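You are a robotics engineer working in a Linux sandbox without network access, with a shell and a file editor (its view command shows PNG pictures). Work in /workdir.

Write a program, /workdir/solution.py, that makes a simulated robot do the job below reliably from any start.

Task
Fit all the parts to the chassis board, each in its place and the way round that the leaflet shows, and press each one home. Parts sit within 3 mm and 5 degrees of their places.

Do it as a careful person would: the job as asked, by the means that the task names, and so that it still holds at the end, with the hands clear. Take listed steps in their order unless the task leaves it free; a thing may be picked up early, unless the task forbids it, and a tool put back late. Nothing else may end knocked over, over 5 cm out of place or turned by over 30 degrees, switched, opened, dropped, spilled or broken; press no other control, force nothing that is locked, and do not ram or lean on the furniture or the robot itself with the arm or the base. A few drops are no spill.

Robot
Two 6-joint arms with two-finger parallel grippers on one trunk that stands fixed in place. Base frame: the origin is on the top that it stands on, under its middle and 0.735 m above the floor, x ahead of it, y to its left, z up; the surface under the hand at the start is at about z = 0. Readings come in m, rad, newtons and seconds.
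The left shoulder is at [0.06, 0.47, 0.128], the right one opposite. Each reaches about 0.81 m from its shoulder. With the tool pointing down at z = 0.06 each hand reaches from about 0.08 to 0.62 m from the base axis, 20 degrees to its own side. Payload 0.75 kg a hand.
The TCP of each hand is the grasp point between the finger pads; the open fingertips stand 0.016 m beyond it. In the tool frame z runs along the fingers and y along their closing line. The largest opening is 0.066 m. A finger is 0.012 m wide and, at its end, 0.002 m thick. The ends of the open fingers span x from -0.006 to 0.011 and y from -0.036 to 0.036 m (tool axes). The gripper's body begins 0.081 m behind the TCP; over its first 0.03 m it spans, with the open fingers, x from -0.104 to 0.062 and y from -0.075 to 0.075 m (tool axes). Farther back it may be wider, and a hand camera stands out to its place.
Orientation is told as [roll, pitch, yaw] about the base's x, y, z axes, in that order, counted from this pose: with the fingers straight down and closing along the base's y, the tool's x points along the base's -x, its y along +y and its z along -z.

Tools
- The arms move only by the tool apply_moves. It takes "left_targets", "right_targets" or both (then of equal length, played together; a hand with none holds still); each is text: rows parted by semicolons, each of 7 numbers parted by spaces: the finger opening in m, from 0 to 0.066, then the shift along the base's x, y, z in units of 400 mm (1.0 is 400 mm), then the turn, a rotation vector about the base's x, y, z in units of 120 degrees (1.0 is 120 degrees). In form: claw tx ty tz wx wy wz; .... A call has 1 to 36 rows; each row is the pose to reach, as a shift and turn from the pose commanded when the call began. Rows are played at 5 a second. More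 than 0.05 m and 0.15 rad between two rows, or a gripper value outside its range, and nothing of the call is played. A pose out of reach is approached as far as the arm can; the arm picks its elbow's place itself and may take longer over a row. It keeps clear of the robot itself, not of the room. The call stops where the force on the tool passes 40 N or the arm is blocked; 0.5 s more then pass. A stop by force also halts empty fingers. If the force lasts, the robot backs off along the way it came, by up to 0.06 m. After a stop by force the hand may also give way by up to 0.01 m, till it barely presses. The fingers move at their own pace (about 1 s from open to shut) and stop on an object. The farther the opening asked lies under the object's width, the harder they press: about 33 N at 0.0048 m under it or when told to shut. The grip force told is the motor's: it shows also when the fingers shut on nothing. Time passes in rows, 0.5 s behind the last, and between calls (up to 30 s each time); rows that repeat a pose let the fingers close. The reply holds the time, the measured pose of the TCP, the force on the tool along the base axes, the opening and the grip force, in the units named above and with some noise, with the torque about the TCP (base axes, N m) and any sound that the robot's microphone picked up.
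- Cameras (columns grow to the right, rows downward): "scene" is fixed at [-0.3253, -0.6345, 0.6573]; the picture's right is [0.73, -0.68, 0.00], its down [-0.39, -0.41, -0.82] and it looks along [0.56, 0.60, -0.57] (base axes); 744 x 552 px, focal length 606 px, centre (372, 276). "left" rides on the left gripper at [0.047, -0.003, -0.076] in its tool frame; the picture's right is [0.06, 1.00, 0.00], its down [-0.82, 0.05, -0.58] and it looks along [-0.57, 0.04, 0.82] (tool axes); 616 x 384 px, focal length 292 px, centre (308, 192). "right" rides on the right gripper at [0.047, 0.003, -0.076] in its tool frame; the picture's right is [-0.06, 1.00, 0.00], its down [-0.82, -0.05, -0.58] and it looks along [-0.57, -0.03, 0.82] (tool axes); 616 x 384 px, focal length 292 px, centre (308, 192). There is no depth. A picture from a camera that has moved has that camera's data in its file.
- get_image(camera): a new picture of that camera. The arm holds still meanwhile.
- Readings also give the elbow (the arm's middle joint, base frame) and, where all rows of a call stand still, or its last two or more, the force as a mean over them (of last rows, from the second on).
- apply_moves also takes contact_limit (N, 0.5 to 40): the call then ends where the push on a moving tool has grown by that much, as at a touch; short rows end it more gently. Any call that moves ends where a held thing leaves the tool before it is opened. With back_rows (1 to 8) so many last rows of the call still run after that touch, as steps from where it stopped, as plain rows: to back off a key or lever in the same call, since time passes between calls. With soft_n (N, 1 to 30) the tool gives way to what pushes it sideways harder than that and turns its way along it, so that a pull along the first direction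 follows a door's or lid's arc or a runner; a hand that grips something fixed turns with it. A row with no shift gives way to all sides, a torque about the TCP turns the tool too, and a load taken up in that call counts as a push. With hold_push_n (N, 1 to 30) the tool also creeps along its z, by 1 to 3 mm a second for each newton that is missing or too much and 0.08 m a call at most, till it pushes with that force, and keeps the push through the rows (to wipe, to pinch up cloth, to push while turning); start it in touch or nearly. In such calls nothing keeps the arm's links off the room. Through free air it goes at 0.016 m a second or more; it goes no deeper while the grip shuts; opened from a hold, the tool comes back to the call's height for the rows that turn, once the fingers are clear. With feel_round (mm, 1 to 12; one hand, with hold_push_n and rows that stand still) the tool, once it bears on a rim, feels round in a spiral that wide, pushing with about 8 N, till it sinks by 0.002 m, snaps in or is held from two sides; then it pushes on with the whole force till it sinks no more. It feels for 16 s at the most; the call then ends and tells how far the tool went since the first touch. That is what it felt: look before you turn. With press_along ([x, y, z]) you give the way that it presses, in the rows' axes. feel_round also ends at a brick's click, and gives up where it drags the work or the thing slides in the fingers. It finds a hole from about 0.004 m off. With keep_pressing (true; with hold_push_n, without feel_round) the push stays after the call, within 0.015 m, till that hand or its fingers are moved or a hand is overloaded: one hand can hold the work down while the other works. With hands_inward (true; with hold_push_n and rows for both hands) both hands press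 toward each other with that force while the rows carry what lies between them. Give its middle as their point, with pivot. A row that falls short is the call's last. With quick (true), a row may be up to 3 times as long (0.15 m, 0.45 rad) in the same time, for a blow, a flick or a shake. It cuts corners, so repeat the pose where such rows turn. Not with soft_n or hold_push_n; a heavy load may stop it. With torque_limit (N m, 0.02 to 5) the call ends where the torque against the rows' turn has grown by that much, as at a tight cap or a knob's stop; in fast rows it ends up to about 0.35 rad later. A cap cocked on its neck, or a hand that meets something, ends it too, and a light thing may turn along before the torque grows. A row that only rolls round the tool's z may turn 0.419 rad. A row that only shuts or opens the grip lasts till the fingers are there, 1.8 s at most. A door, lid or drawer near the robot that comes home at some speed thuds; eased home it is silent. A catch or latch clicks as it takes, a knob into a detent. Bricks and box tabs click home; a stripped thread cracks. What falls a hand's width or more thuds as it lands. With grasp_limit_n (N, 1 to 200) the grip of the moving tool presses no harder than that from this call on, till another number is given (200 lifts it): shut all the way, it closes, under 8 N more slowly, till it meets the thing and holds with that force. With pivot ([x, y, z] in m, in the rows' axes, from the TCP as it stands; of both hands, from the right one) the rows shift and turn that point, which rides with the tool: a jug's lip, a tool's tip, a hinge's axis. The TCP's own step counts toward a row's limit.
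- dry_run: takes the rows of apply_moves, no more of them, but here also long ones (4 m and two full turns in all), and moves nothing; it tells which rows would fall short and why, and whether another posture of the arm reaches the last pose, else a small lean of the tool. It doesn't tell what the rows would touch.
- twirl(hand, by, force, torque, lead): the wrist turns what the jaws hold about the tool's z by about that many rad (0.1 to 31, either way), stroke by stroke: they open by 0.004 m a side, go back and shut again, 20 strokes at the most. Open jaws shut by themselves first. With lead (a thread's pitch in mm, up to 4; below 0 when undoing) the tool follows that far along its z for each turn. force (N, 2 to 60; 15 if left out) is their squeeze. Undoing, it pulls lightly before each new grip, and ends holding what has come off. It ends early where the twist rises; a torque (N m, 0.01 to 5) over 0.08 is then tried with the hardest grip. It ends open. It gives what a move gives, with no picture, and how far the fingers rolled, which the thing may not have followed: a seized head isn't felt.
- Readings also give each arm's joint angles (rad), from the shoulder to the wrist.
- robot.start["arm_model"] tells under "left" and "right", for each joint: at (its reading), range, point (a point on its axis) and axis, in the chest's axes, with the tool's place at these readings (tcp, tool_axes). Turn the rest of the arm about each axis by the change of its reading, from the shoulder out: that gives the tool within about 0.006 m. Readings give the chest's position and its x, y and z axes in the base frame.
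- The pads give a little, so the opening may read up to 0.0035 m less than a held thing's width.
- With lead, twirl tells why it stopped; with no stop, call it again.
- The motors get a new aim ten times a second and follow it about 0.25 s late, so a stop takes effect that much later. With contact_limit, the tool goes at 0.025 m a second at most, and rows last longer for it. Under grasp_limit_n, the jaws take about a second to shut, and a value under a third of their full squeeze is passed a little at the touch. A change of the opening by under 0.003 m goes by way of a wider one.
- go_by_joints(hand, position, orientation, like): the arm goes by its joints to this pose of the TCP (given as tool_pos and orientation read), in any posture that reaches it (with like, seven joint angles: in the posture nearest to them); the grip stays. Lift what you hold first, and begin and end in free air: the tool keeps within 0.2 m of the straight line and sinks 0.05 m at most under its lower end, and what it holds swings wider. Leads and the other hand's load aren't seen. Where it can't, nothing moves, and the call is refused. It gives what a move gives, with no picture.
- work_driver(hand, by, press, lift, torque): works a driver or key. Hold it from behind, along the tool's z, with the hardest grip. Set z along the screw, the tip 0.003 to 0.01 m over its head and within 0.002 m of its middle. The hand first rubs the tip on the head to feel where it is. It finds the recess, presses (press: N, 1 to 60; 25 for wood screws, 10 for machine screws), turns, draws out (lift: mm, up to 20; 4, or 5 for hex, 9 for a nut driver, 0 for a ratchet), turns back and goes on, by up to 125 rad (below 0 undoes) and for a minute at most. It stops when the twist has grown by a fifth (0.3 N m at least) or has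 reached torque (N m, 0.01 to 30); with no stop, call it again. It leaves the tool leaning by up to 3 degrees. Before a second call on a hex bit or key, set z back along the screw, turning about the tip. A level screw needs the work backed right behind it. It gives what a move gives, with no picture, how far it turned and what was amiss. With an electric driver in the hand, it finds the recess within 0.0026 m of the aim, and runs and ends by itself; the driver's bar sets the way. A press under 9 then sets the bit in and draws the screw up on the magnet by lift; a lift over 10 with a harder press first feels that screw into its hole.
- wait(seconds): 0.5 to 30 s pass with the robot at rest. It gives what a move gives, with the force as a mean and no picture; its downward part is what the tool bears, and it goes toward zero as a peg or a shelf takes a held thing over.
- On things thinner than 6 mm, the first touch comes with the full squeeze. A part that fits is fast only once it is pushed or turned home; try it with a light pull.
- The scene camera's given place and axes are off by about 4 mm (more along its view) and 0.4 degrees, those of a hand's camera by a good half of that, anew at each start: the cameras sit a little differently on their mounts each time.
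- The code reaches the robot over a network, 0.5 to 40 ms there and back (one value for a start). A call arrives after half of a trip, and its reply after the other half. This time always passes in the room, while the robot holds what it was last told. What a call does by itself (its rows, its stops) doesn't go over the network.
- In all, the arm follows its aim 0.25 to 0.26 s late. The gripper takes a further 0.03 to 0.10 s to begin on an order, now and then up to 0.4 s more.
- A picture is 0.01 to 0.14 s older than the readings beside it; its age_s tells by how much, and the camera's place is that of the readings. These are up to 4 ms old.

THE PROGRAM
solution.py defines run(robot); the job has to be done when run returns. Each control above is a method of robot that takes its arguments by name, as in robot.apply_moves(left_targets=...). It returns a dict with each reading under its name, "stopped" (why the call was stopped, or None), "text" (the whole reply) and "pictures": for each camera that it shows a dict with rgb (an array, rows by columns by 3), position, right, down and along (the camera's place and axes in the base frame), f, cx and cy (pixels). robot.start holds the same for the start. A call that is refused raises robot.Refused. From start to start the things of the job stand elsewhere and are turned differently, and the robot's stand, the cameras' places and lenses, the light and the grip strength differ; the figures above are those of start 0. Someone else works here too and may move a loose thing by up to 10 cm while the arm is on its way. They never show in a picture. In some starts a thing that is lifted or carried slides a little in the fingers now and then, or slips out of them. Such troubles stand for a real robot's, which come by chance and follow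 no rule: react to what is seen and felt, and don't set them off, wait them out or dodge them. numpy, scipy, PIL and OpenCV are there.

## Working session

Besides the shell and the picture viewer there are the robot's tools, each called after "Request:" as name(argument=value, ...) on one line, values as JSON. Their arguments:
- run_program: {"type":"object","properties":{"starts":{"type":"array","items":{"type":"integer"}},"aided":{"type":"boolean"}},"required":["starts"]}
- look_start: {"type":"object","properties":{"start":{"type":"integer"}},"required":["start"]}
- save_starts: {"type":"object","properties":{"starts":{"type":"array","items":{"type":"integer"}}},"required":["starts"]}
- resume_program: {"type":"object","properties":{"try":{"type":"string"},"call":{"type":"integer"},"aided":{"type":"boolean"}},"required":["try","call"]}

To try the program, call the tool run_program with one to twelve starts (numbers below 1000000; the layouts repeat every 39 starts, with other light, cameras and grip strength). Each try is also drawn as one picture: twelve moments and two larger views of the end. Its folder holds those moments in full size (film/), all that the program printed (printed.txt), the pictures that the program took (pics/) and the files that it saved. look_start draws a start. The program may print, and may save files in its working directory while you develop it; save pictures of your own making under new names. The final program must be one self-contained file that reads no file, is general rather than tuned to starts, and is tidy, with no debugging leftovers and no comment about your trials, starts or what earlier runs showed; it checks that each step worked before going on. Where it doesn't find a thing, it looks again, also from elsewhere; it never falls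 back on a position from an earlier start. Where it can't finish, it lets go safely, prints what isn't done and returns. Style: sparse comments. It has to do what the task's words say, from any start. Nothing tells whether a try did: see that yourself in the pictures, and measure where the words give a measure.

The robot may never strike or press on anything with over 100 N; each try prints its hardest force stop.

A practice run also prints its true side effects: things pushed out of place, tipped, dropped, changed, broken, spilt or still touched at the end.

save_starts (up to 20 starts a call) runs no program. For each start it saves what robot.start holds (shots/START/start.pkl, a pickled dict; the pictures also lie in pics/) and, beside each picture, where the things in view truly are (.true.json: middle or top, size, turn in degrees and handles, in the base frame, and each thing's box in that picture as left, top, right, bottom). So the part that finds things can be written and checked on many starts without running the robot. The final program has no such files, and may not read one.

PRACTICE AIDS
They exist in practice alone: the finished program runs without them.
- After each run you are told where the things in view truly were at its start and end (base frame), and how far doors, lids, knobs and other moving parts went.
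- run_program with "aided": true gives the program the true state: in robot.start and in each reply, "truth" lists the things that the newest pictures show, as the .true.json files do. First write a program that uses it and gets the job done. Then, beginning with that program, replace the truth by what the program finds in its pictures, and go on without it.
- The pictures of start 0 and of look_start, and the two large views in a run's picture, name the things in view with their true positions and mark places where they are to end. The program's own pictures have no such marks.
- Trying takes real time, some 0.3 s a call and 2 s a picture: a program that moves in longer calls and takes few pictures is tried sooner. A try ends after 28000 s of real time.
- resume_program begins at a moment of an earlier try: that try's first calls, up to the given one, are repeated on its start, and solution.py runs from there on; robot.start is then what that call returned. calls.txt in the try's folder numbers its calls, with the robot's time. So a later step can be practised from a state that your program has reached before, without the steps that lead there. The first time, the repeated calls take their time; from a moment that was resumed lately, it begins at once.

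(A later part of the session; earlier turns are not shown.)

```bash
cd /workdir; cat src/70_steps.py src/75_seating.py
```

```text
# ---------------------------------------------------------------- handling a part

FIRM = 1e-6


def grasp(bench, arm, part, T, grip, width, spare, excess=0.004):
    """Brings the fingers round the part, after a last look at it, and shuts them."""
    tool, arm.opening = T @ inv(grip), min(OPEN, width + spare)
    bench.reach(arm, arm.joints_for(bench.stand_off(arm, tool, -tool[:3, 2])))
    bench.glide(arm, tool @ shift(-0.028 * UP))
    view = bench.shoot(arm).view(bench.scenery(part), FIRM)
    seen = refine(part, T, [view], (6, 4, 3, 2, 1.5, 1), spread(0.0007, 0.01))
    found, most = evidence(part, seen, view)
    moved = norm(at(seen, part.centre) - at(T, part.centre))
    note('pic', tag='pre', part=part.name, T=seen, cam=view.camera)
    dbg('pre', (at(seen, part.centre) - at(T, part.centre)) / MM, np.degrees(angle_between(seen, T)), 'share', found / most, most)
    if found < (0.12 if part in bench.loose else -0.1) * most or moved > 0.005:
        bench.glide(arm, bench.stand_off(arm, tool, -tool[:3, 2]))
        raise Setback('it is no longer where it was')
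    arrived = bench.settle(arm, seen @ inv(grip), 0.9 * MM)
    if arrived:
        bench.set_opening(arm, 0)
    dbg('width', arm.width / MM, 'for', width / MM)
    if not (arrived and max(EMPTY, width - 0.005) < arm.width < width + excess):
        bench.failed_grips[part].append(grip)
        draw_back(bench, arm, max(width, arm.width * arrived), [(part, seen)])
        raise Setback('the fingers did not get hold of it')
    arm.part, arm.grip = part, inv(arm.tool) @ seen


def draw_back(bench, arm, width, things):
    """Opens the fingers and takes the hand away, in the manner that keeps it farthest from everything."""
    things = things + bench.obstacles(arm)

    def room(choice):
        tools = shift(np.arange(0, 0.04, 0.005)[:, None] * choice[1]) @ arm.tool
        gaps = hand_gaps(tools, np.full(len(tools), choice[0]), things).clip(-1, 0.004)
        return gaps.min() + 0.2 * gaps.mean() - (joint_room(arm.joints_for(tools)).min() < 0)

    opening, way = max(itertools.product(width + np.array([5, 7, 10, 14]) * MM, (-arm.tool[:3, 2], UP)), key=room)
    arm.part = None
    bench.set_opening(arm, opening)
    bench.glide(arm, bench.stand_off(arm, arm.tool, way), learn=0)


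def stands_on_foam(bench, part, T):
    pad, place = bench.pad_near(T)
    return part.pinned and abs(T[2, 2]) > 0.9 and pad.distance(apply(inv(place) @ T, part.corners)).min() < 0.002


def pricks_foam(bench, part, T):
    """Whether the part stands on the foam with a pin outside the foam's pockets."""
    tips = apply(inv(bench.pad_near(T)[1]) @ T, part.pin_tips)[:, None, :2] / MM
    beside = (abs(tips - np.array(POCKETS)[:, :2]) - np.array(POCKETS)[:, 2:]).max(2).min(1)
    return stands_on_foam(bench, part, T) and beside.max() > 1.5


def find_pad(bench, arm):
    """Finds the foam pad under the hand anew; returns how well it is seen to lie flat on the mat."""
    view, (pad, place) = bench.shoot(arm).view(bench.scenery() + arm.load(), FIRM), bench.pad_near(arm.tool)
    fits = [refine(pad, place, [view], (18, 12, 8, 5, 3, 2, 1.5)[k:], ON_TABLE) for k in (0, 1, 3)]
    supports = [edge_support(pad, T, [view])[0] for T in fits]
    note('pic', tag='foam', part=arm.part.name, T=arm.tool @ arm.grip, cam=view.camera)
    dbg('foam fits', [log6(about(-pad.centre, inv(bench.mat) @ T))[[0, 1, 5]] / MM for T in fits], np.array(supports))
    if max(supports) > max(0.7, edge_support(pad, place, [view])[0] + 0.1):
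        bench.pad_shifts[pad] = inv(bench.mat) @ fits[np.argmax(supports)]
    return max(supports)


def tipping_way(bench, arm):
    """Tool poses that tip the held part over its lower edge, along the pockets and toward the pad's middle."""
    part, (pad, place) = arm.part, bench.pad_near(arm.tool)
    M = inv(place) @ arm.tool @ arm.grip
    way = np.sign(pad.centre - M[:3, 3]) * EYE[0]
    body, tips = apply(M, part.corners[part.corners[:, 2] > -MM]), apply(M, part.pin_tips)
    edge = body[np.argmax(body @ (way - 3 * UP))]
    angles = np.linspace(0, min(0.85, np.arctan2(0.006, ((edge - tips) @ way).min()) + 0.1), 30)
    tools = place @ about(edge, pose(rotation(np.outer(angles, np.cross(UP, way))))) @ M @ inv(arm.grip)
    free = hand_gaps(tools, np.full(len(tools), arm.width), bench.obstacles(arm)) > -MM
    dbg('tipping', angles[-1], free.mean(), (joint_room(arm.joints_for(tools)) > -0.03).mean(), 'closing', (inv(place) @ arm.tool)[:3, 1])
    return list(tools[np.cumprod(free & (joint_room(arm.joints_for(tools)) > -0.03)) > 0])


def draw_pins(bench, arm, lever):
    """Lifts the part a little, after levering its pins out if need be; tells whether the foam stayed down."""
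    before = find_pad(bench, arm)
    way = [arm.tool] * 3 + (tipping_way(bench, arm) if lever else [])
    if lever:
        bench.trace(arm, way + way[-1:] * 30, arm.strain(-7 * UP, arm.grip[:3, 3]))
        dbg('levered', arm.width / MM, np.degrees(angle_between(arm.tool, way[0])), arm.force)
    bench.glide(arm, shift(0.016 * UP) @ way[-1], 0.002, 0)
    if find_pad(bench, arm) > 0.6 * before:
        return True
    bench.glide(arm, way[-1], 0.002, 0)
    bench.trace(arm, way[::-1])
    find_pad(bench, arm)
    return False


def pick_up(bench, part, arm, grip, *widths):
    bench.park(bench.other(arm))
    seen = bench.loose[part]
    grasp(bench, arm, part, seen.T, grip, *widths)
    bench.sureness[part] = bench.loose.pop(part).lead
    if stands_on_foam(bench, part, seen.T):
        stuck = pricks_foam(bench, part, seen.T) and seen.T[2, 2] > 0
        if not any(draw_pins(bench, arm, lever) for lever in (False, True)[int(stuck):]):
            bench.loose[part] = seen
            bench.failed_grips[part].append(grip)
            draw_back(bench, arm, arm.width + MM, [])
            raise (Setback if len(bench.failed_grips[part]) < 5 else Impasse)('it sticks in the foam')
    bench.glide(arm, bench.stand_off(arm, arm.tool, UP), 0.005)


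def inspect(bench, arm):
    """Turns the held part in front of the other hand's camera and measures how it sits in the fingers."""
    viewer, part = bench.other(arm), arm.part
    spot, axis, line = np.array([(0.25, -0.03, 0.16), unit((0, -0.75, -0.65)), unit((-0.3, -0.85, 0.44))]) * (1, arm.side, 1)
    tool = pose(facing(axis, 0.0), spot - at(arm.grip, part.centre)[2] * axis)
    q, (x, y, _) = arm.joints_for(tool), line @ tool[:3, :3]
    rolls = (q[5] + np.arctan2(y, x) + np.radians([40, 140, 220, 320]) + np.pi) % (2 * np.pi) - np.pi
    postures = [np.r_[q[:5], roll] for roll in sorted(rolls.clip(-2.9, 2.9), reverse=bool(arm.q[5] > 0))]
    swept = [thing for T in tool @ pose(turn(2, np.arange(16) * np.pi / 8))
             for thing in hand(T, arm.width) + [(part, T @ arm.grip)]]
    bench.make_room(arm, postures)
    bench.reach(arm, postures[0])
    viewer.opening = OPEN
    stances = viewer.joints_to_look(spot + np.arange(0.125, 0.22, 0.005)[:, None] * line, -line, np.pi / 2)
    bench.reach(viewer, stances[np.argmax(viewer.room(stances, swept) > 0.018)])
    views = []
    for q in postures:
        if views and bench.follow(arm, [arm.q, q]):
            raise Setback('the arm was stopped')
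        views.append(bench.shoot(viewer, viewer.squint).view(bench.scenery(), 0.7 * MM).seen_from(arm.tool))
    own = bench.shoot(arm).view(bench.scenery(), 0.2 * MM).seen_from(arm.tool)
    views.append(own)

    def favour(grip):
        gaps = [part.distance(apply(inv(grip) @ T, model.cloud(0.002))).min() for model, T in fingers(pose(), arm.width)]
        misfit = np.maximum(abs(np.array(gaps) / MM + 0.5) - 1.5, 0).sum()
        return 0.5 * min(bench.sureness[part], 1) * (pose_gap(part, grip, arm.grip) < 0.7) - 0.2 * min(misfit, 4)

    grip, share, lead = recognise(part, views, at(arm.grip, part.centre), 0.012, [arm.grip], favour)
    if share < 0.4 or pose_gap(part, grip, arm.grip) > 0.5:
        for centre in (PAD, at(grip, part.centre)):
            grip, share, lead = recognise(part, views, centre, 0.02, [arm.grip, grip], favour)
    grip, _, shifts = fit_edges(part, grip, views, (1.5, 1, 1), spread(0.01, 0.3))
    viewer.squint = viewer.squint @ shift(0.5 * shifts[:-1].mean(0) * (share > 0.35))
    note('inspect', part=part.name, T=grip, cams=[v.camera for v in views])
    dbg('inspect', arm.name, (at(grip, part.centre) - at(arm.grip, part.centre)) / MM, np.degrees(log6(grip @ inv(arm.grip))[3:]), 'share', share, 'lead', lead, 'squint', viewer.squint[:3, 3] / MM, 'rest', shifts[:-1].std(0) / MM)
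    if share < 0.2:
        put_down(bench, arm)
        raise Setback('it cannot be made out in the fingers')
    arm.grip, bench.sureness[part] = grip, lead
    return own


def meeting_pose(bench, giver, grip):
    """A pose of the held part at which the other hand can come and take it with this grip."""
    taker, n = bench.other(giver), 20000
    R = Rotation.random(n, bench.rng).as_matrix()
    centres = bench.rng.uniform((0.2, -0.12, 0.13), (0.38, 0.12, 0.28), (n, 3))
    poses = pose(R, centres - R @ giver.part.centre)
    costs, ways = 4 * centres[:, 2], {}
    for arm, held in ((giver, giver.grip), (taker, grip)):
        ways[arm] = arm.joints_for(poses[:, None] @ inv(held) @ shift(np.outer((0, -0.03, -0.06), UP)))
        q, room = ways[arm][:, 0], joint_room(ways[arm]).min(1)
        costs += np.where(room > 0.04, 5 * np.maximum(0.25 - room, 0), np.inf)
        costs += 0.2 * q[:, 3] ** 2 + 0.01 * abs((q - arm.q) / JOINT_STEP).max(1)
    order, things = np.argsort(costs)[:min(200, np.isfinite(costs).sum())], bench.scenery() + bench.bounds()
    for k in order:
        if all(arm.room(ways[arm][k], things + other.links(ways[other][k, 0])).min() > 0.024
               for arm, other in ((giver, taker), (taker, giver))):
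            dbg('meeting', centres[k], ways[giver][k, 0], ways[taker][k, 0])
            return poses[k]
    raise Setback('the hands cannot meet')


def hand_over(bench, giver, grip, width):
    taker = bench.other(giver)
    q = giver.joints_for(meeting_pose(bench, giver, grip) @ inv(giver.grip))
    bench.make_room(giver, [q])
    bench.reach(giver, q)
    T = giver.tool @ giver.grip
    spares = np.array([14, 11, 8]) * MM
    gaps = hand_gaps(np.array([T @ inv(grip)] * 3), width + spares, hand(giver.tool, giver.width + 0.002))
    same_faces = abs(grip[1, :3] @ giver.grip[1, :3]) > 0.9 and abs(giver.width - width) < 0.004
    excess = max(giver.width - width, 0) + MM if same_faces else 0.004
    grasp(bench, taker, giver.part, T, grip, width, spares[gaps.clip(-1, 0.003).argmax()], excess)
    draw_back(bench, giver, giver.width + MM, [])


def put_down(bench, arm):
    """Lays the held part on a free, level place."""
    part, n = arm.part, 3000
    bench.park(bench.other(arm))
    R = facing(unit(bench.rng.normal(-UP, 0.5, (n, 3))), bench.rng.uniform(0, 2 * np.pi, n)) @ arm.grip[:3, :3]
    spots = bench.rng.uniform((0.2, 0.18, 0), (0.5, 0.56, 0), (n, 3)) * (1, arm.side, 1)
    ring = spots[:, None] + (part.radius + 0.015) * np.r_[turn(2, np.arange(8) * np.pi / 4)[..., 0], [0 * UP]]
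    ground = bench.ground(ring)
    rise = -((part.corners - part.centre) @ R[:, 2].T).min(0)
    tools = pose(R, spots + (ground.max(1) + rise + MM)[:, None] * UP - R @ part.centre) @ inv(arm.grip)
    costs = reach_cost(arm, tools) + tools[:, 2, 2] + 150 * rise + 1000 * np.ptp(ground, axis=1) + 5 * norm(spots - (0.33, 0.3 * arm.side, 0))
    for other in bench.loose.values():
        costs += 300 * np.maximum(part.radius + other.part.radius + 0.025 - norm((spots - other.centre)[:, :2]), 0)
    order = np.argsort(costs)[:300]
    costs = costs[order] + tightness(hand_gaps(tools[order], np.full(300, arm.width + 0.008), bench.obstacles(arm), 0.01))
    tool = tools[order[costs.argmin()]]
    bench.reach(arm, arm.joints_for(bench.stand_off(arm, tool, UP)))
    bench.glide(arm, tool, 0.004, 0)
    bench.loose[part] = Sighting(part, arm.tool @ arm.grip, CONVINCING, 0)
    draw_back(bench, arm, arm.width + MM, [])


# ---------------------------------------------------------------- setting a part in

PIN_TIP = -0.006 * UP
SLIDES = shift(np.concatenate([[0 * UP]] + [r * turn(1, np.arange(8) * np.pi / 4)[..., 0] for r in (0.0025, 0.005)]))


class Seating:
    """A hand with a part over its seat. Places are those of the part, in the seat's frame."""

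    def __init__(self, bench, arm, seat):
        self.bench, self.arm, self.seat, self.since = bench, arm, seat, len(bench.sounds)

    def tool_for(self, height):
        return self.seat @ shift(height * UP) @ inv(self.arm.grip)

    @property
    def place(self):
        return at(inv(self.seat) @ self.arm.tool @ self.arm.grip, PIN_TIP) - PIN_TIP

    @property
    def snapped(self):
        heard = ' '.join(self.bench.sounds[self.since:])
        return heard.rfind('snap') > heard.rfind('pop')

    def land(self):
        """Sets the part down; tells whether it got as low as it should."""
        self.bench.settle(self.arm, self.tool_for(0.0105), 0.8 * MM, at(self.arm.grip, PIN_TIP))
        self.bench.glide(self.arm, self.tool_for(0.004), 0.002, 0)
        dbg('peck', self.place / MM, self.arm.force[2])
        return self.place[2] < 0.009

    def take_higher(self, rise):
        """Shifts the fingers up a part that stands in its socket, so that they can press it all the way."""
        bench, arm, tool = self.bench, self.arm, self.arm.tool
        bench.set_opening(arm, arm.width + 0.004)
        bench.settle(arm, shift(rise * UP) @ tool, 0.5 * MM)
        bench.set_opening(arm, 0)
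        arm.grip = inv(arm.tool) @ tool @ arm.grip
        dbg('higher', rise / MM, (arm.tool - tool)[:3, 3] / MM, arm.width / MM)

    def feel_round(self, force, width):
        arm = self.arm
        self.bench.send(arm, [arm.commanded_joints] * 2, hold_push_n=force, feel_round=width, press_along=[0, 0, -1])
        dbg('rub feel', self.place / MM, arm.force[2])

    def press(self):
        """Presses on while the part is in its holes and stays upright."""
        arm, start = self.arm, self.place
        self.bench.restate(arm)
        for force in (8, 13, 17):
            if self.snapped or self.place[2] > 0.0058 or norm((self.place - start)[:2]) > 0.0025:
                break
            goal = shift(-0.003 * UP) @ arm.tool
            if self.bench.trace(arm, [goal] * 2, arm.strain(-force * UP, arm.grip[:3, 3]))[0]:
                break
            dbg('press', force, self.place / MM, arm.force[2])
        self.bench.relax(arm)


def slide_since(before, now, part, grip):
    """How far the held part has moved between two views of the hand's own camera."""
    old = refine(part, grip, [before], (3, 2, 1.5, 1), spread(0.001, 0.03))
    fits = [refine(part, T, [now], (4, 3, 2, 1.5, 1), spread(0.001, 0.03)) for T in SLIDES @ grip]
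    slides = np.array([norm(apply(T, part.corners) - apply(old, part.corners)).max() for T in fits])
    found, most = np.transpose([evidence(part, T, now) for T in fits])
    dbg('slides', slides[0] / MM, found[0] / most[0], slides[found.argmax()] / MM, found.max() / most[0])
    return slides[np.argmax(found / most[0] - 15 * slides)]


def hover(bench, arm, seat, before):
    """Brings the part over its seat; returns the seat as the hand's camera sees it from there."""
    bench.glide(arm, shift(0.018 * UP) @ seat @ inv(arm.grip))
    shot = bench.shoot(arm)
    slid = slide_since(before, shot.view(bench.scenery(), FIRM).seen_from(arm.tool), arm.part, arm.grip)
    view = shot.view(bench.scenery() + arm.load(), FIRM)
    board = refine(PRINT, bench.chassis, [view], (6, 4, 3, 2, 1.5, 1), spread(0.0007, 0.003))
    share, length = edge_support(PRINT, board, [view])
    note('pic', tag='hover', part=arm.part.name, T=arm.tool @ arm.grip, cam=view.camera)
    dbg('hover slid', slid / MM, 'seat', log6(inv(seat) @ board @ inv(bench.chassis) @ seat) / MM, share, length)
    arm.slide_seen = slid > 0.003 and not arm.slide_seen
    if arm.slide_seen:
        raise Setback('it has slid in the fingers')
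    if length < 300:
        return seat
    if share < 0.45:
        bench.board_in_doubt = True
        raise Setback('the board is not as it was')
    return board @ inv(bench.chassis) @ seat


def insert(bench, arm, seat, before, rise):
    part = arm.part
    bench.park(bench.other(arm))
    bench.reach(arm, arm.joints_for(bench.stand_off(arm, seat @ inv(arm.grip), UP)))
    try:
        for force, width, higher in ((12, 3, rise), (15, 4, 0)):
            seating = Seating(bench, arm, hover(bench, arm, seat, before))
            if not seating.land():
                break
            if higher:
                seating.take_higher(higher)
            if not seating.snapped:
                seating.feel_round(force, width)
            if not seating.snapped:
                seating.press()
            if seating.snapped:
                bench.fitted.append(part)
                draw_back(bench, arm, arm.width + MM, [])
                return
        raise Setback('it would not go home')
    except Setback:
        bench.failed_grips[part].append(arm.grip)
        bench.board_in_doubt |= len(bench.failed_grips[part]) % 4 == 3
        bench.glide(arm, bench.stand_off(arm, arm.tool, UP), 0.004, 0)
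        raise
```

```bash
cd /workdir; cat src/55_grips.py src/27_room.py src/25_parts.py; cat dev/t34.py
```

```text
# ---------------------------------------------------------------- ways to hold a part

PAD = np.array([1.75, 0, 11]) * MM
CLOSING_FRAMES = [*turn(2, np.arange(12) * np.pi / 12), turn(0, np.pi / 2)]
APPROACHES = turn(1, np.arange(24) * np.pi / 12)
PIN_SPREAD = list(itertools.product((-0.3 * MM, 0.3 * MM), repeat=2))
HAND_FLIP = about(PAD, HALF_TURN)
PASSING = 2.5
SPARES = ((0.014, 0), (0.006, 1.5))


class Grips:
    """Poses of a part in the tool's frame, each with the width held and a cost."""

    def __init__(self, poses, widths, costs):
        self.poses, self.widths, self.costs = np.array(poses), np.array(widths), np.array(costs, float)

    def __getitem__(self, k):
        return Grips(self.poses[k], self.widths[k], self.costs[k])

    def __len__(self):
        return len(self.costs)

    def apart(self, grip):
        return norm(at(inv(self.poses), PAD) - at(inv(grip), PAD)) / 0.004 + angle_between(self.poses, grip) / 0.3

    def cost_like(self, grip):
        """The cost of a measured grip, judged by the known ones near it."""
        return (self.costs + np.maximum(self.apart(grip) - 1, 0) ** 2).min()

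    def shunning(self, failed):
        nearness = [np.exp(-(self.apart(flip @ grip) / 2.5) ** 2) for grip in failed for flip in (pose(), HAND_FLIP)]
        return Grips(self.poses, self.widths, self.costs + 1.5 * sum(nearness))

    def varied(self, costs, count):
        """Indices of cheap grips that differ from each other."""
        tools, costs, chosen = inv(self.poses), np.array(costs), []
        pads = at(tools, PAD)
        while len(chosen) < count and costs.min(initial=np.inf) < np.inf:
            k = costs.argmin()
            chosen.append(k)
            costs += 1.5 * np.exp(-(angle_between(tools, tools[k]) / 0.4) ** 2 - (norm(pads - pads[k]) / 0.008) ** 2)
            costs[k] = np.inf
        return np.array(chosen, int)


def reliefs(part, axes):
    """How far the part stands out toward each finger, in mm on a grid of 1 mm, and where both sides are level."""
    line = np.arange(-int(part.radius / MM) - 3, int(part.radius / MM) + 4) * MM
    grid = part.body_centre + line[:, None, None] * axes[:, 2] + line[:, None] * axes[:, 0]
    maps = []
    for out in (axes[:, 1], -axes[:, 1]):
        depth = np.min([solid.hit(grid.reshape(-1, 3) + 0.1 * out + axes @ (x, 0, z), -out) for solid in part.solids
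                        for x, z in (PIN_SPREAD if MATERIALS[solid.material] == 'pin' else [(0, 0)])], 0)
        relief = np.float32(100 - np.minimum(depth, 0.2) / MM).reshape(len(line), -1)
        maps.append(cv2.morphologyEx(relief, cv2.MORPH_CLOSE, np.ones((5, 5))))
    return grid, np.array(maps), (np.hypot(*np.gradient(maps, axis=(1, 2))) < 0.2).all(0) & (maps[0] > -99)


def pad_contact(maps, level):
    """For each place of the pads, where they come to rest and how much of them bears."""
    z, x = np.mgrid[-50:51, -50:51]
    finger = (z <= 6) & (abs(x) <= 8 - 0.28 * z)
    rest = np.array([np.max([cv2.dilate(relief, np.uint8(finger & (z > back))) - recess
                             for back, recess in ((-18, 0), (-35, 1), (-50, 3))], 0) for relief in maps])
    share, weights = 0, {-4: 0.1, -2: 0.25, 0: 0.3, 2: 0.25, 4: 0.1}
    for i, j in itertools.product(weights, weights):
        share += weights[i] * weights[j] * (np.roll(np.where(level, maps, -999), (i, j), (1, 2)) > rest - 0.6).all(0)
    return rest, cv2.blur(share, (3, 3))


@lru_cache(None)
def grips_of(part):
    frames = [frame for frame in CLOSING_FRAMES if reliefs(part, frame)[2].sum() > 20]
    rows = []
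    for frame, approach in itertools.product(frames, APPROACHES):
        axes = frame @ approach
        grid, maps, level = reliefs(part, axes)
        rest, share = pad_contact(maps, level)
        good = (share > 0.33) & (rest.sum(0) < 56)
        centres = grid[good] + (rest[0] - rest[1])[good, None] / 2 * MM * axes[:, 1]
        widths, away = rest.sum(0)[good] * MM, norm(grid[good] - part.body_centre)
        snags = sum(cv2.dilate(side, np.ones((size, size))) > side + 2 for side in rest for size in (3, 5, 7))[good]
        costs = 0.2 / share[good] ** 2 + (away / 0.025) ** 2 + 60 * np.maximum(widths - 0.042, 0) + 0.25 * snags
        spacing = max(2.1, np.sqrt(good.sum() * len(frames) / 60)) * MM
        while costs.min(initial=np.inf) < np.inf:
            k = costs.argmin()
            grip = shift(PAD) @ inv(pose(axes, centres[k]))
            rows += [(G, widths[k], costs[k]) for G in (grip, HAND_FLIP @ grip)]
            costs[norm(centres - centres[k]) < spacing] = np.inf
    return Grips(*zip(*rows))


def pin_grips(part):
    """Makeshift grips between the part's top and the tip of a pin."""
    centres = [(*solid.corners.mean(0)[:2], part.centre[2]) for solid in part.solids if MATERIALS[solid.material] == 'pin']
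    return [(flip @ shift(PAD) @ inv(pose(CLOSING_FRAMES[-1] @ approach, centre)), (part.high - part.low)[2] - MM, 5)
            for centre in centres for approach in APPROACHES for flip in (pose(), HAND_FLIP)]


def hand_gaps(tools, openings, things, spacing=0.005):
    """The room that the hand has in each pose, beyond a margin that grows from its fingertips back."""
    margins = 0.06 * (0.016 - hand_points(spacing)[0][:, 2])
    return np.concatenate([[]] + [
        clearance(apply(tools[k:k + 200], hand_cloud(openings[k:k + 200], spacing)), things, 0.02, margins)
        for k in range(0, len(tools), 200)])


def tightness(gaps):
    return np.where(gaps > 0.2 * MM, (np.maximum(2.5 - gaps / MM, 0) / 1.3) ** 2, np.inf)


def reach_cost(arm, tools):
    ways = (tools, tools @ shift(-0.035 * UP), shift(0.035 * UP) @ tools)
    room = np.min([joint_room(arm.joints_for(T)) for T in ways], 0)
    return np.where(room > 0.04, 5 * np.maximum(0.25 - room, 0), np.inf)


def placed_costs(arm, grips, T, costs, spare, things, margin=0.02):
    """Adds to the costs what it takes to have each grip on the part at T, with the fingers open by spare."""
    tools = T @ inv(grips.poses)
    costs = costs + reach_cost(arm, tools)
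    k = np.flatnonzero(costs < np.inf)
    k = k[hand_gaps(tools[k], grips.widths[k] + spare, things, 0.02) > 0]
    k = k[np.argsort(costs[k])[:500]]
    result = np.full(len(grips), np.inf)
    if len(k):
        q = arm.joints_for(tools[k])
        (upper, upper_pose), (fore, fore_pose) = arm.links(q)
        bulk = np.concatenate([apply(tools[k] @ shift(-back * UP), PALM.cloud(0.024)) for back in (0, 0.035)], 1)
        room = np.min([clearance(apply(fore_pose, fore.cloud(0.04)), things), clearance(bulk, FIXTURES),
                       clearance(apply(inv(upper_pose), bulk), [(upper, pose())])], 0)
        leeway = np.minimum(arm.leeway(q), arm.leeway(arm.joints_for(tools[k] @ shift(-0.03 * UP))))
        costs[k] += 200 * np.maximum(0.02 - np.minimum(room, leeway + 0.015), 0)
        k = k[(room > margin) & (leeway > 0)]
        result[k] = costs[k] + tightness(hand_gaps(tools[k], grips.widths[k] + spare, things))
    return result


def pick_costs(arm, grips, T, spare, things, margin=0.02):
    upward = grips.poses[:, :3, :3] @ T[2, :3]
    costs = grips.costs + 1.5 * (1 + upward[:, 2]) + 3 * upward[:, 1] ** 2
    return placed_costs(arm, grips, T, np.where(upward[:, 2] < 0, costs, np.inf), spare, things, margin)


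def seat_costs(arm, part, grips, seat, things):
    """Pressing is safest with an upright hand that holds the part low, over its middle and across its pins."""
    pads, upward = at(inv(grips.poses), PAD), grips.poses[:, :3, 2]
    costs = (1.5 * grips.costs + 9 * (1 + upward[:, 2]) + (norm(pads[:, :2]) / (0.25 * part.radius)) ** 2
             + (pads[:, 2] / 0.04) ** 2 + 0.7 * abs(grips.poses[:, 1, 0]) * part.pinned)
    fingertips = pads[:, 2] - abs(upward) @ (0.0053, 0.002, 0.005) - abs(upward[:, 1]) * grips.widths / 2
    costs += tightness(fingertips - 0.5 * MM)
    return placed_costs(arm, grips, seat, np.where(upward[:, 2] < -0.4, costs, np.inf), 0.004, things)


def passing_costs(givers, takers, limits):
    """For each pair of grips, what it costs to have both on the part at once; dearer ones than limits are left out."""
    costs = np.full((len(givers), len(takers)), np.inf)
    for row, grip, width, limit in zip(costs, givers.poses, givers.widths, limits + 0 * costs.clip(0, 1)):
        tools, giver = grip @ inv(takers.poses), hand(pose(), width + 0.005)
        least = PASSING + 2 * np.maximum(tools[:, 2, 2] + 0.3, 0)
        k = np.flatnonzero((tools[:, 2, 2] < 0.3) & (least < limit))
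        k = k[hand_gaps(tools[k], takers.widths[k] + 0.008, giver, 0.02) > 0]
        row[k] = least[k] + tightness(hand_gaps(tools[k], takers.widths[k] + 0.008, giver))
    return costs


class Plan:
    """Weighs the ways in which a part can go from hand to hand and into its seat."""

    def __init__(self, arms, part, chassis, things, failed=()):
        self.arms, self.part, self.things, self.failed = arms, part, things, failed
        self.grips = grips_of(part).shunning(failed)
        self.seats = [chassis @ part.seat @ twin for twin in (pose(), HALF_TURN)[:1 + part.symmetric]]
        self.final = {arm: self.seating(arm, self.grips).min(0) for arm in arms}

    def seating(self, arm, grips):
        return np.array([seat_costs(arm, self.part, grips, seat, self.things) for seat in self.seats])

    def onward(self, arm, held, spent, limit):
        """The cheapest way under limit from one of the held grips: cost, which one, and the taker's grip."""
        best = limit, None, None
        other = self.arms[arm is self.arms[0]]
        takers = self.grips.varied(self.final[other], 70)
        ahead = self.final[other][takers]
        for passes in (1, 2):
            if passes == 2:
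                last = self.grips.varied(self.final[arm], 30)
                slack = best[0] - spent.min(initial=np.inf) - PASSING - self.final[arm][last]
                takers = self.grips.varied(self.grips.costs, 250 if (slack > PASSING).any() else 0)
                ahead = self.grips.costs[takers, None]
                ahead = ahead + passing_costs(self.grips[last], self.grips[takers], (slack - ahead).T).T + self.final[arm][last]
                ahead = ahead.min(1, initial=np.inf)
            known = spent[:, None] + ahead
            total = known + passing_costs(held, self.grips[takers], best[0] - known)
            if total.min(initial=np.inf) < best[0]:
                i, j = np.unravel_index(total.argmin(), total.shape)
                best = total[i, j], i, takers[j]
        return best

    def pick(self, T, across=(0, 0, 0)):
        """The cheapest way to take the part from T: arm, grip, width and the fingers' spare opening; or None."""
        best, options = (40, None, None, None), []
        slant = 10 * (self.grips.poses[:, 1, :3] @ T[:3, :3].T @ across) ** 2
        for arm in self.arms:
            costs = np.array([pick_costs(arm, self.grips, T, spare, self.things) + extra for spare, extra in SPARES])
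            options.append((arm, costs.min(0) + slant, costs.argmin(0)))
        for arm, costs, spares in options:
            k = (costs + self.final[arm]).argmin()
            if costs[k] + self.final[arm][k] < best[0]:
                best = costs[k] + self.final[arm][k], arm, k, SPARES[spares[k]][0]
        for arm, costs, spares in sorted(options, key=lambda option: option[1].min()):
            first = self.grips.varied(costs, 50)
            cost, i, _ = self.onward(arm, self.grips[first], costs[first], best[0])
            if i is not None:
                best = cost, arm, first[i], SPARES[spares[first[i]]][0]
        _, arm, k, spare = best
        dbg('pick', arm and arm.name, best[0], 'pad', arm and at(inv(self.grips.poses[k]), PAD) / MM, 'spare', spare and spare / MM)
        return arm and (arm, self.grips.poses[k], self.grips.widths[k], spare)

    def pick_askew(self, T, rng):
        """Like pick, for a cramped place: the fingers come askew and turn the part as they shut."""
        square = Grips(*zip(*zip(self.grips.poses, self.grips.widths, self.grips.costs), *3 * pin_grips(self.part)))
        square = square[rng.choice(np.flatnonzero(square.poses[:, 2, :3] @ T[2, :3] < -0.2), 20000)]
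        turns = rng.uniform(-1, 1, (len(square), 3)) * (0.3, 0.15, 0.8)
        poses = about(PAD, pose(rotation(turns))) @ square.poses
        corners = self.part.corners[ConvexHull(self.part.corners).vertices]
        spans = 2 * abs(poses[:, 1, :3] @ corners.T + poses[:, 1, 3:]).max(1)
        askew = Grips(poses, spans, np.where(spans < OPEN - 0.006, square.costs + turns ** 2 @ (25, 0, 8), np.inf))
        askew = askew.shunning(self.failed)
        costs = np.array([pick_costs(arm, askew, T, 0.006, self.things, 0.008) for arm in self.arms])
        i, k = np.unravel_index(costs.argmin(), costs.shape)
        dbg('askew', i, costs[i, k], turns[k], spans[k] / MM, square.widths[k] / MM, (T @ inv(poses[k]))[:3, 2])
        if costs[i, k] == np.inf:
            return None
        excess = spans[k] - square.widths[k]
        return self.arms[i], poses[k], square.widths[k], excess + 0.006, excess + 0.003


def finger(side):
    """Cross sections along the tool's z; y counts from the pad."""
    cuts = ((16, -3.5, 7, 0, 2), (-2, -8.5, 12, 0, 10), (-30, -18, 18, 3.5, 22), (-48, -24, 27, 5.5, 26), (-70, -20, 20, 6, 28))
    rings = [[(x, side * y, z) for x in (x0, x1) for y in (y0, y1)] for z, x0, x1, y0, y1 in cuts]
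    return Model([Solid('robot', a + b) for a, b in zip(rings, rings[1:])], 2.5 * MM)


FINGERS = {side: finger(side) for side in (-1, 1)}
PALM = Model([box('robot', (-22, 20), 77, (-100, -70)), box('robot', (-38, 31), 32, (-100, -84)),
              box('robot', (-38, 22), 25, (-200, -100)), box('robot', (-112, -38), 24, (-144, -88))], 8 * MM)
CAMERA_BODY = Model([box('robot', (31, 60), 14, (-94, -71))], 4 * MM)
LINKS = [Model([box('robot', (-65, 35), 45, (-30, 335))], 12 * MM), Model([box('robot', 32, 42, (-30, 330))], 12 * MM)]
FIXTURES = [(Model([cylinder('robot', 2, (60, y), 102, (0, 75)), cylinder('robot', 2, (60, y), 76, (75, 150))]), pose())
            for y in (-470, 470)] + [(Model([cylinder('robot', 2, (0, 0), 58, (0, 700))]), pose())]
BACK = (Model([box('unknown', (-400, -20), 1000, (-50, 900))]), pose())
TABLE = Model([box('wood', 650, (-420, 380), (-20, 0))])
BEYOND_TABLE = [Model([box('unknown', x, y, (-50, 900))])
                for x, y in (((-1000, -665), (-150, 700)), ((665, 1000), (-150, 700)), (1000, (375, 700)))]
POCKETS = ((-350, 92, 12, 4), (-210, 92, 4, 23), (-350, 10, 17, 7.5), (-280, 10, 17, 2), (-210, 10, 7, 2),
           (-280, -72, 14, 2), (-210, -72, 13, 2), (280, 92, 10, 2), (350, 92, 15, 2), (280, 10, 7, 2),
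           (350, 10, 7, 2), (210, -72, 25, 7.5), (280, -72, 13, 2), (350, -72, 8.5, 2),
           (-280, 92, 23, 3.5), (-350, -72, 23, 3.5), (210, 92, 23, 3.5), (210, 10, 23, 3.5))
MAT = Model([*[box('pocket', (x - a, x + a), (y - b, y + b), (24, 24.1)) for x, y, a, b in POCKETS],
             box('mat', 400, 150, (11.8, 12)), box('ply', 400, 150, (0, 11.8)),
             box('foam', (-386, -174), (-110, 130), (12, 24)), box('foam', (174, 386), (-110, 130), (12, 24))], 6 * MM)
BARE_MAT = Model([solid for solid in MAT.solids if MATERIALS[solid.material] in ('mat', 'ply')], 6 * MM)
FOAM_PADS = [Model([solid for solid in MAT.solids if solid not in BARE_MAT.solids and side * solid.corners[0, 0] > 0], 5 * MM)
             for side in (-1, 1)]
LEAFLET = Model([Solid('paper', [(x, y, z) for x in (-205, 205) for y, z in ((0, 0), (153.5, 266), (200, 0))])], 6 * MM)
SOCKETS = ((-100, 74, 24, 4.7), (-36, 74, 24, 4.7), (28, 74, 24, 4.7), (92, 74, 24, 4.7), (104, 8, 6, 24),
           (48, -30, 26, 8.2), (84, -72, 18, 8.2), (-62, -74, 13.2, 5.2))
CHASSIS = Model([box('pcb', (-137, 129), 100, (-1.6, 0)),
                 box('rail', (-147, -137), 105, (-27, 4), 1), box('rail', (129, 139), 105, (-27, 4), 1),
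                 box('rail', (-137, 129), (-103, -96), (-27, -9), 1), box('rail', (-137, 129), (96, 103), (-27, -9), 1),
                 *[box('black', (x - a, x + a), (y - b, y + b), (0, 6)) for x, y, a, b in SOCKETS]], 4 * MM)


def printed_marks(part):
    (x0, y0, _), (x1, y1, _) = at(part.seat, part.low) / MM - 1.3, at(part.seat, part.high) / MM + 1.3
    marks = [box('silk', (x - 0.5, x + 0.5), (y0, y1), (0, 0.05)) for x in (x0, x1)]
    marks += [box('silk', (x0, x1), (y - 0.5, y + 0.5), (0, 0.05)) for y in (y0, y1)]
    for solid in part.solids:
        if MATERIALS[solid.material] == 'pin':
            centre = at(part.seat, solid.corners.mean(0))[:2] / MM
            marks += [cylinder('silk', 2, centre, 2.7, (0, 0.05)), cylinder('hole', 2, centre, 1.3, (0.05, 0.1))]
    return marks


PRINT = Model([CHASSIS.solids[0], *[mark for part in PARTS for mark in printed_marks(part)]], 3 * MM)
OUTLINE = Model([box('silk', (-137, 129), 100, (-0.1, 0)),
                 *[box('hole', (x - a, x + a), (y - b, y + b), (3, 3.1)) for x, y, a, b in SOCKETS]], 5 * MM)
BOARD_HEIGHT = 0.039


class Part(Model):
    """Its origin lies between its pins or over its plug, on the underside of its body."""

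    def __init__(self, name, seat, solids, symmetric=False, middle=0):
        super().__init__(solids)
        self.name, self.seat, self.symmetric = name, shift(np.array(seat) * MM), symmetric
        self.body_centre, self.pinned = UP * self.high / 2 + (0, middle * MM, 0), seat[2] == 0
        self.pin_tips = self.corners[self.corners[:, 2] < -3 * MM]


def pins(spacing):
    return [cylinder('pin', 2, (x, 0), 0.6, (-5.5, 0)) for x in (-spacing / 2, spacing / 2)]


def card(colour, seat, chip_x, chip_z, can_x):
    resistors = [cylinder('brass', 0, (-1.5, 30.3), 1.5, (x - 3, x + 3)) for x in (-15, 0, 15)]
    return Part(colour + ' card', (seat, 74, 6), [
        box(colour, 25, (0, 2), (7, 45.7)), box('cream', 26, 4, (0, 7), 0.6), *resistors,
        box('black', (chip_x - 9, chip_x + 9), (-2.8, 0), (chip_z - 2.5, chip_z + 3.5), 0.4),
        box('silver', (can_x - 4, can_x + 4), (-4.2, 0), (11.7, 19.7), 0.8), box('cream', 22, 2.5, (-6, 0))])


def heat_sink(colour, seat):
    fins = [box(colour, (x - 0.7, x + 0.7), (-2.5, 8), (0, 40)) for x in np.linspace(-13.3, 13.3, 6)]
    return Part(colour + ' heat sink', (seat, 22, 0), [
        box(colour, 14, (-4, -2.5), (0, 40)), box('black', 7.5, (-8.6, -4), (6.5, 25), 0.6),
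        cylinder('mirror', 1, (0, 22), 2.4, (-9.2, -8.6)), *fins, *pins(22)], middle=2)


def capacitor(colour, seat, r, height):
    return Part(colour + ' capacitor', (seat, -32, 0), [
        cylinder(colour, 2, (0, 0), r, (0, height), 1),
        cylinder('silver', 2, (0, 0), r - 1.6, (height, height + 0.1)),
        box('cream', 0.35 * r, (-r - 0.4, 1.5 - r), (1, height)), *pins(10)])


def chip(name, seat, half):
    return Part(name, seat, [
        box('black', half, 7, (4, 8)), cylinder('cream', 2, (5 - half, 0), 2.8, (8, 8.2)),
        box('legs', half - 2.2, 7, (0, 4)), box('mirror', half - 2, 6.2, (-6, 0), 0.4)])


STEPS = [
    [card('green', -100, -12, 17, 16), card('red', -36, 10, 20, -14), card('blue', 28, -6, 23, 8),
     card('yellow', 92, 12, 18, -16)],
    [Part('flyback transformer', (-104, 22, 0), [
        box('black', 21, 16, (-0.4, 6), 1.2), cylinder('black', 2, (-4, 0), 15.2, (6, 46)),
        box('black', (13, 20.4), 6, (6, 46)), box('black', (-7, 20.4), 6, (46, 52)),
        box('black', (-12.8, 1.2), (-18.7, -12), (9, 38.5), 0.8), cylinder('red', 2, (-10.7, 0), 3, (46, 54.3)),
        *[cylinder('cream', 1, (-5.8, z), 3, (-21.7, -18.7)) for z in (17.2, 30.3)], *pins(30)]),
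     heat_sink('silver', -50)],
    [Part('yellow transformer', (0, 22, 0), [
        box('black', 17, 14, (0, 4), 0.8), box('black', 17, 6, (4, 31.6), 0.4),
        box('yellow', 12, (6, 13), (8, 28), 2.5), box('yellow', 12, (-13, -6), (8, 28), 2.5), *pins(26)], True),
     heat_sink('gold', 50),
     Part('tuner', (104, 8, 6), [
         box('mirror', 8, 27, (0, 40), 0.6), box('cream', 4.5, 15, (40, 40.3)),
         cylinder('brass', 1, (0, 30), 4.5, (-35.5, -27)), box('cream', 4, 22, (-6, 0), 0.4)])],
    [capacitor('blue', -108, 12.25, 38), capacitor('brown', -62, 10, 28),
     Part('delay line', (-14, -30, 0), [box('teal', 17, 4.5, (0, 28), 1.2), *pins(24)], True),
     chip('long chip', (48, -30, 6), 26)],
    [Part('mains choke', (-108, -74, 0), [
        box('black', 12, 9, (0, 3.2), 0.8), box('black', 12, 3, (3.2, 22.3), 0.6),
        cylinder('copper', 0, (0, 12.6), 8, (-7.6, -0.8)), cylinder('copper', 0, (0, 12.6), 8, (0.8, 7.6)),
        *pins(16)], True),
     Part('fuse carrier', (-62, -74, 6), [
         box('black', 13.5, 5.5, (0, 8), 0.8), box('red', 9, 3, (8, 16), 1.2), box('cream', 11, 3, (-6, 0), 0.4)], True),
     Part('relay', (-16, -74, 0), [
         box('azure', 10, 8, (0, 21), 1), box('cream', 6.5, 4.6, (21, 21.2)), *pins(13)], True),
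     Part('thermistor', (26, -74, 0), [
         box('cream', 9, 7, (0, 18.5), 1.2), cylinder('black', 2, (0, 0), 3, (18.5, 18.7)), *pins(10)], True),
     chip('short chip', (84, -72, 6), 18)],
]
PARTS = [part for step in STEPS for part in step]
exec(open('/workdir/dev/replay.py').read())
for run in sys.argv[1:]:
    b,shots,notes,qs=replay(run); end=[n for n,k,d in notes if k=='survey'][0]
    for name,xy in (('long chip',(210,-72)),('short chip',(-350,10))):
        p=PART[name]; c=at(b.mat,np.array([*xy,25])*MM); L=[]
        for n,s in shots.items():
            l=at(inv(s.camera),c); u=pixels(l)
            if b.ncal<n<end+250 and l[2]>0 and 60<u[0]<556 and 30<u[1]<250: L.append((norm(l),n))
        L=sorted(L)[:3]; V=[shots[n].view(b.furniture()) for _,n in L]
        lp=likely_places(PARTS,V,c+.004*UP); rank=[x[0] for x in lp].index(p)
        T,share,lead=recognise(p,V,lp[rank][1],.016); T2,sh2,l2=recognise(p,V,c,.006); s=Sighting(p,T2,sh2,l2)
        print(run,name,np.round([x[0] for x in L],2),'rank',rank,round(share,2),(at(T,p.centre)-c)/MM,'| direct',round(sh2,2),round(l2,2),(s.centre-c)/MM,T2[:3,2],round(clearance(s.body,b.furniture())/MM,1),flush=True)
    del shots
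```

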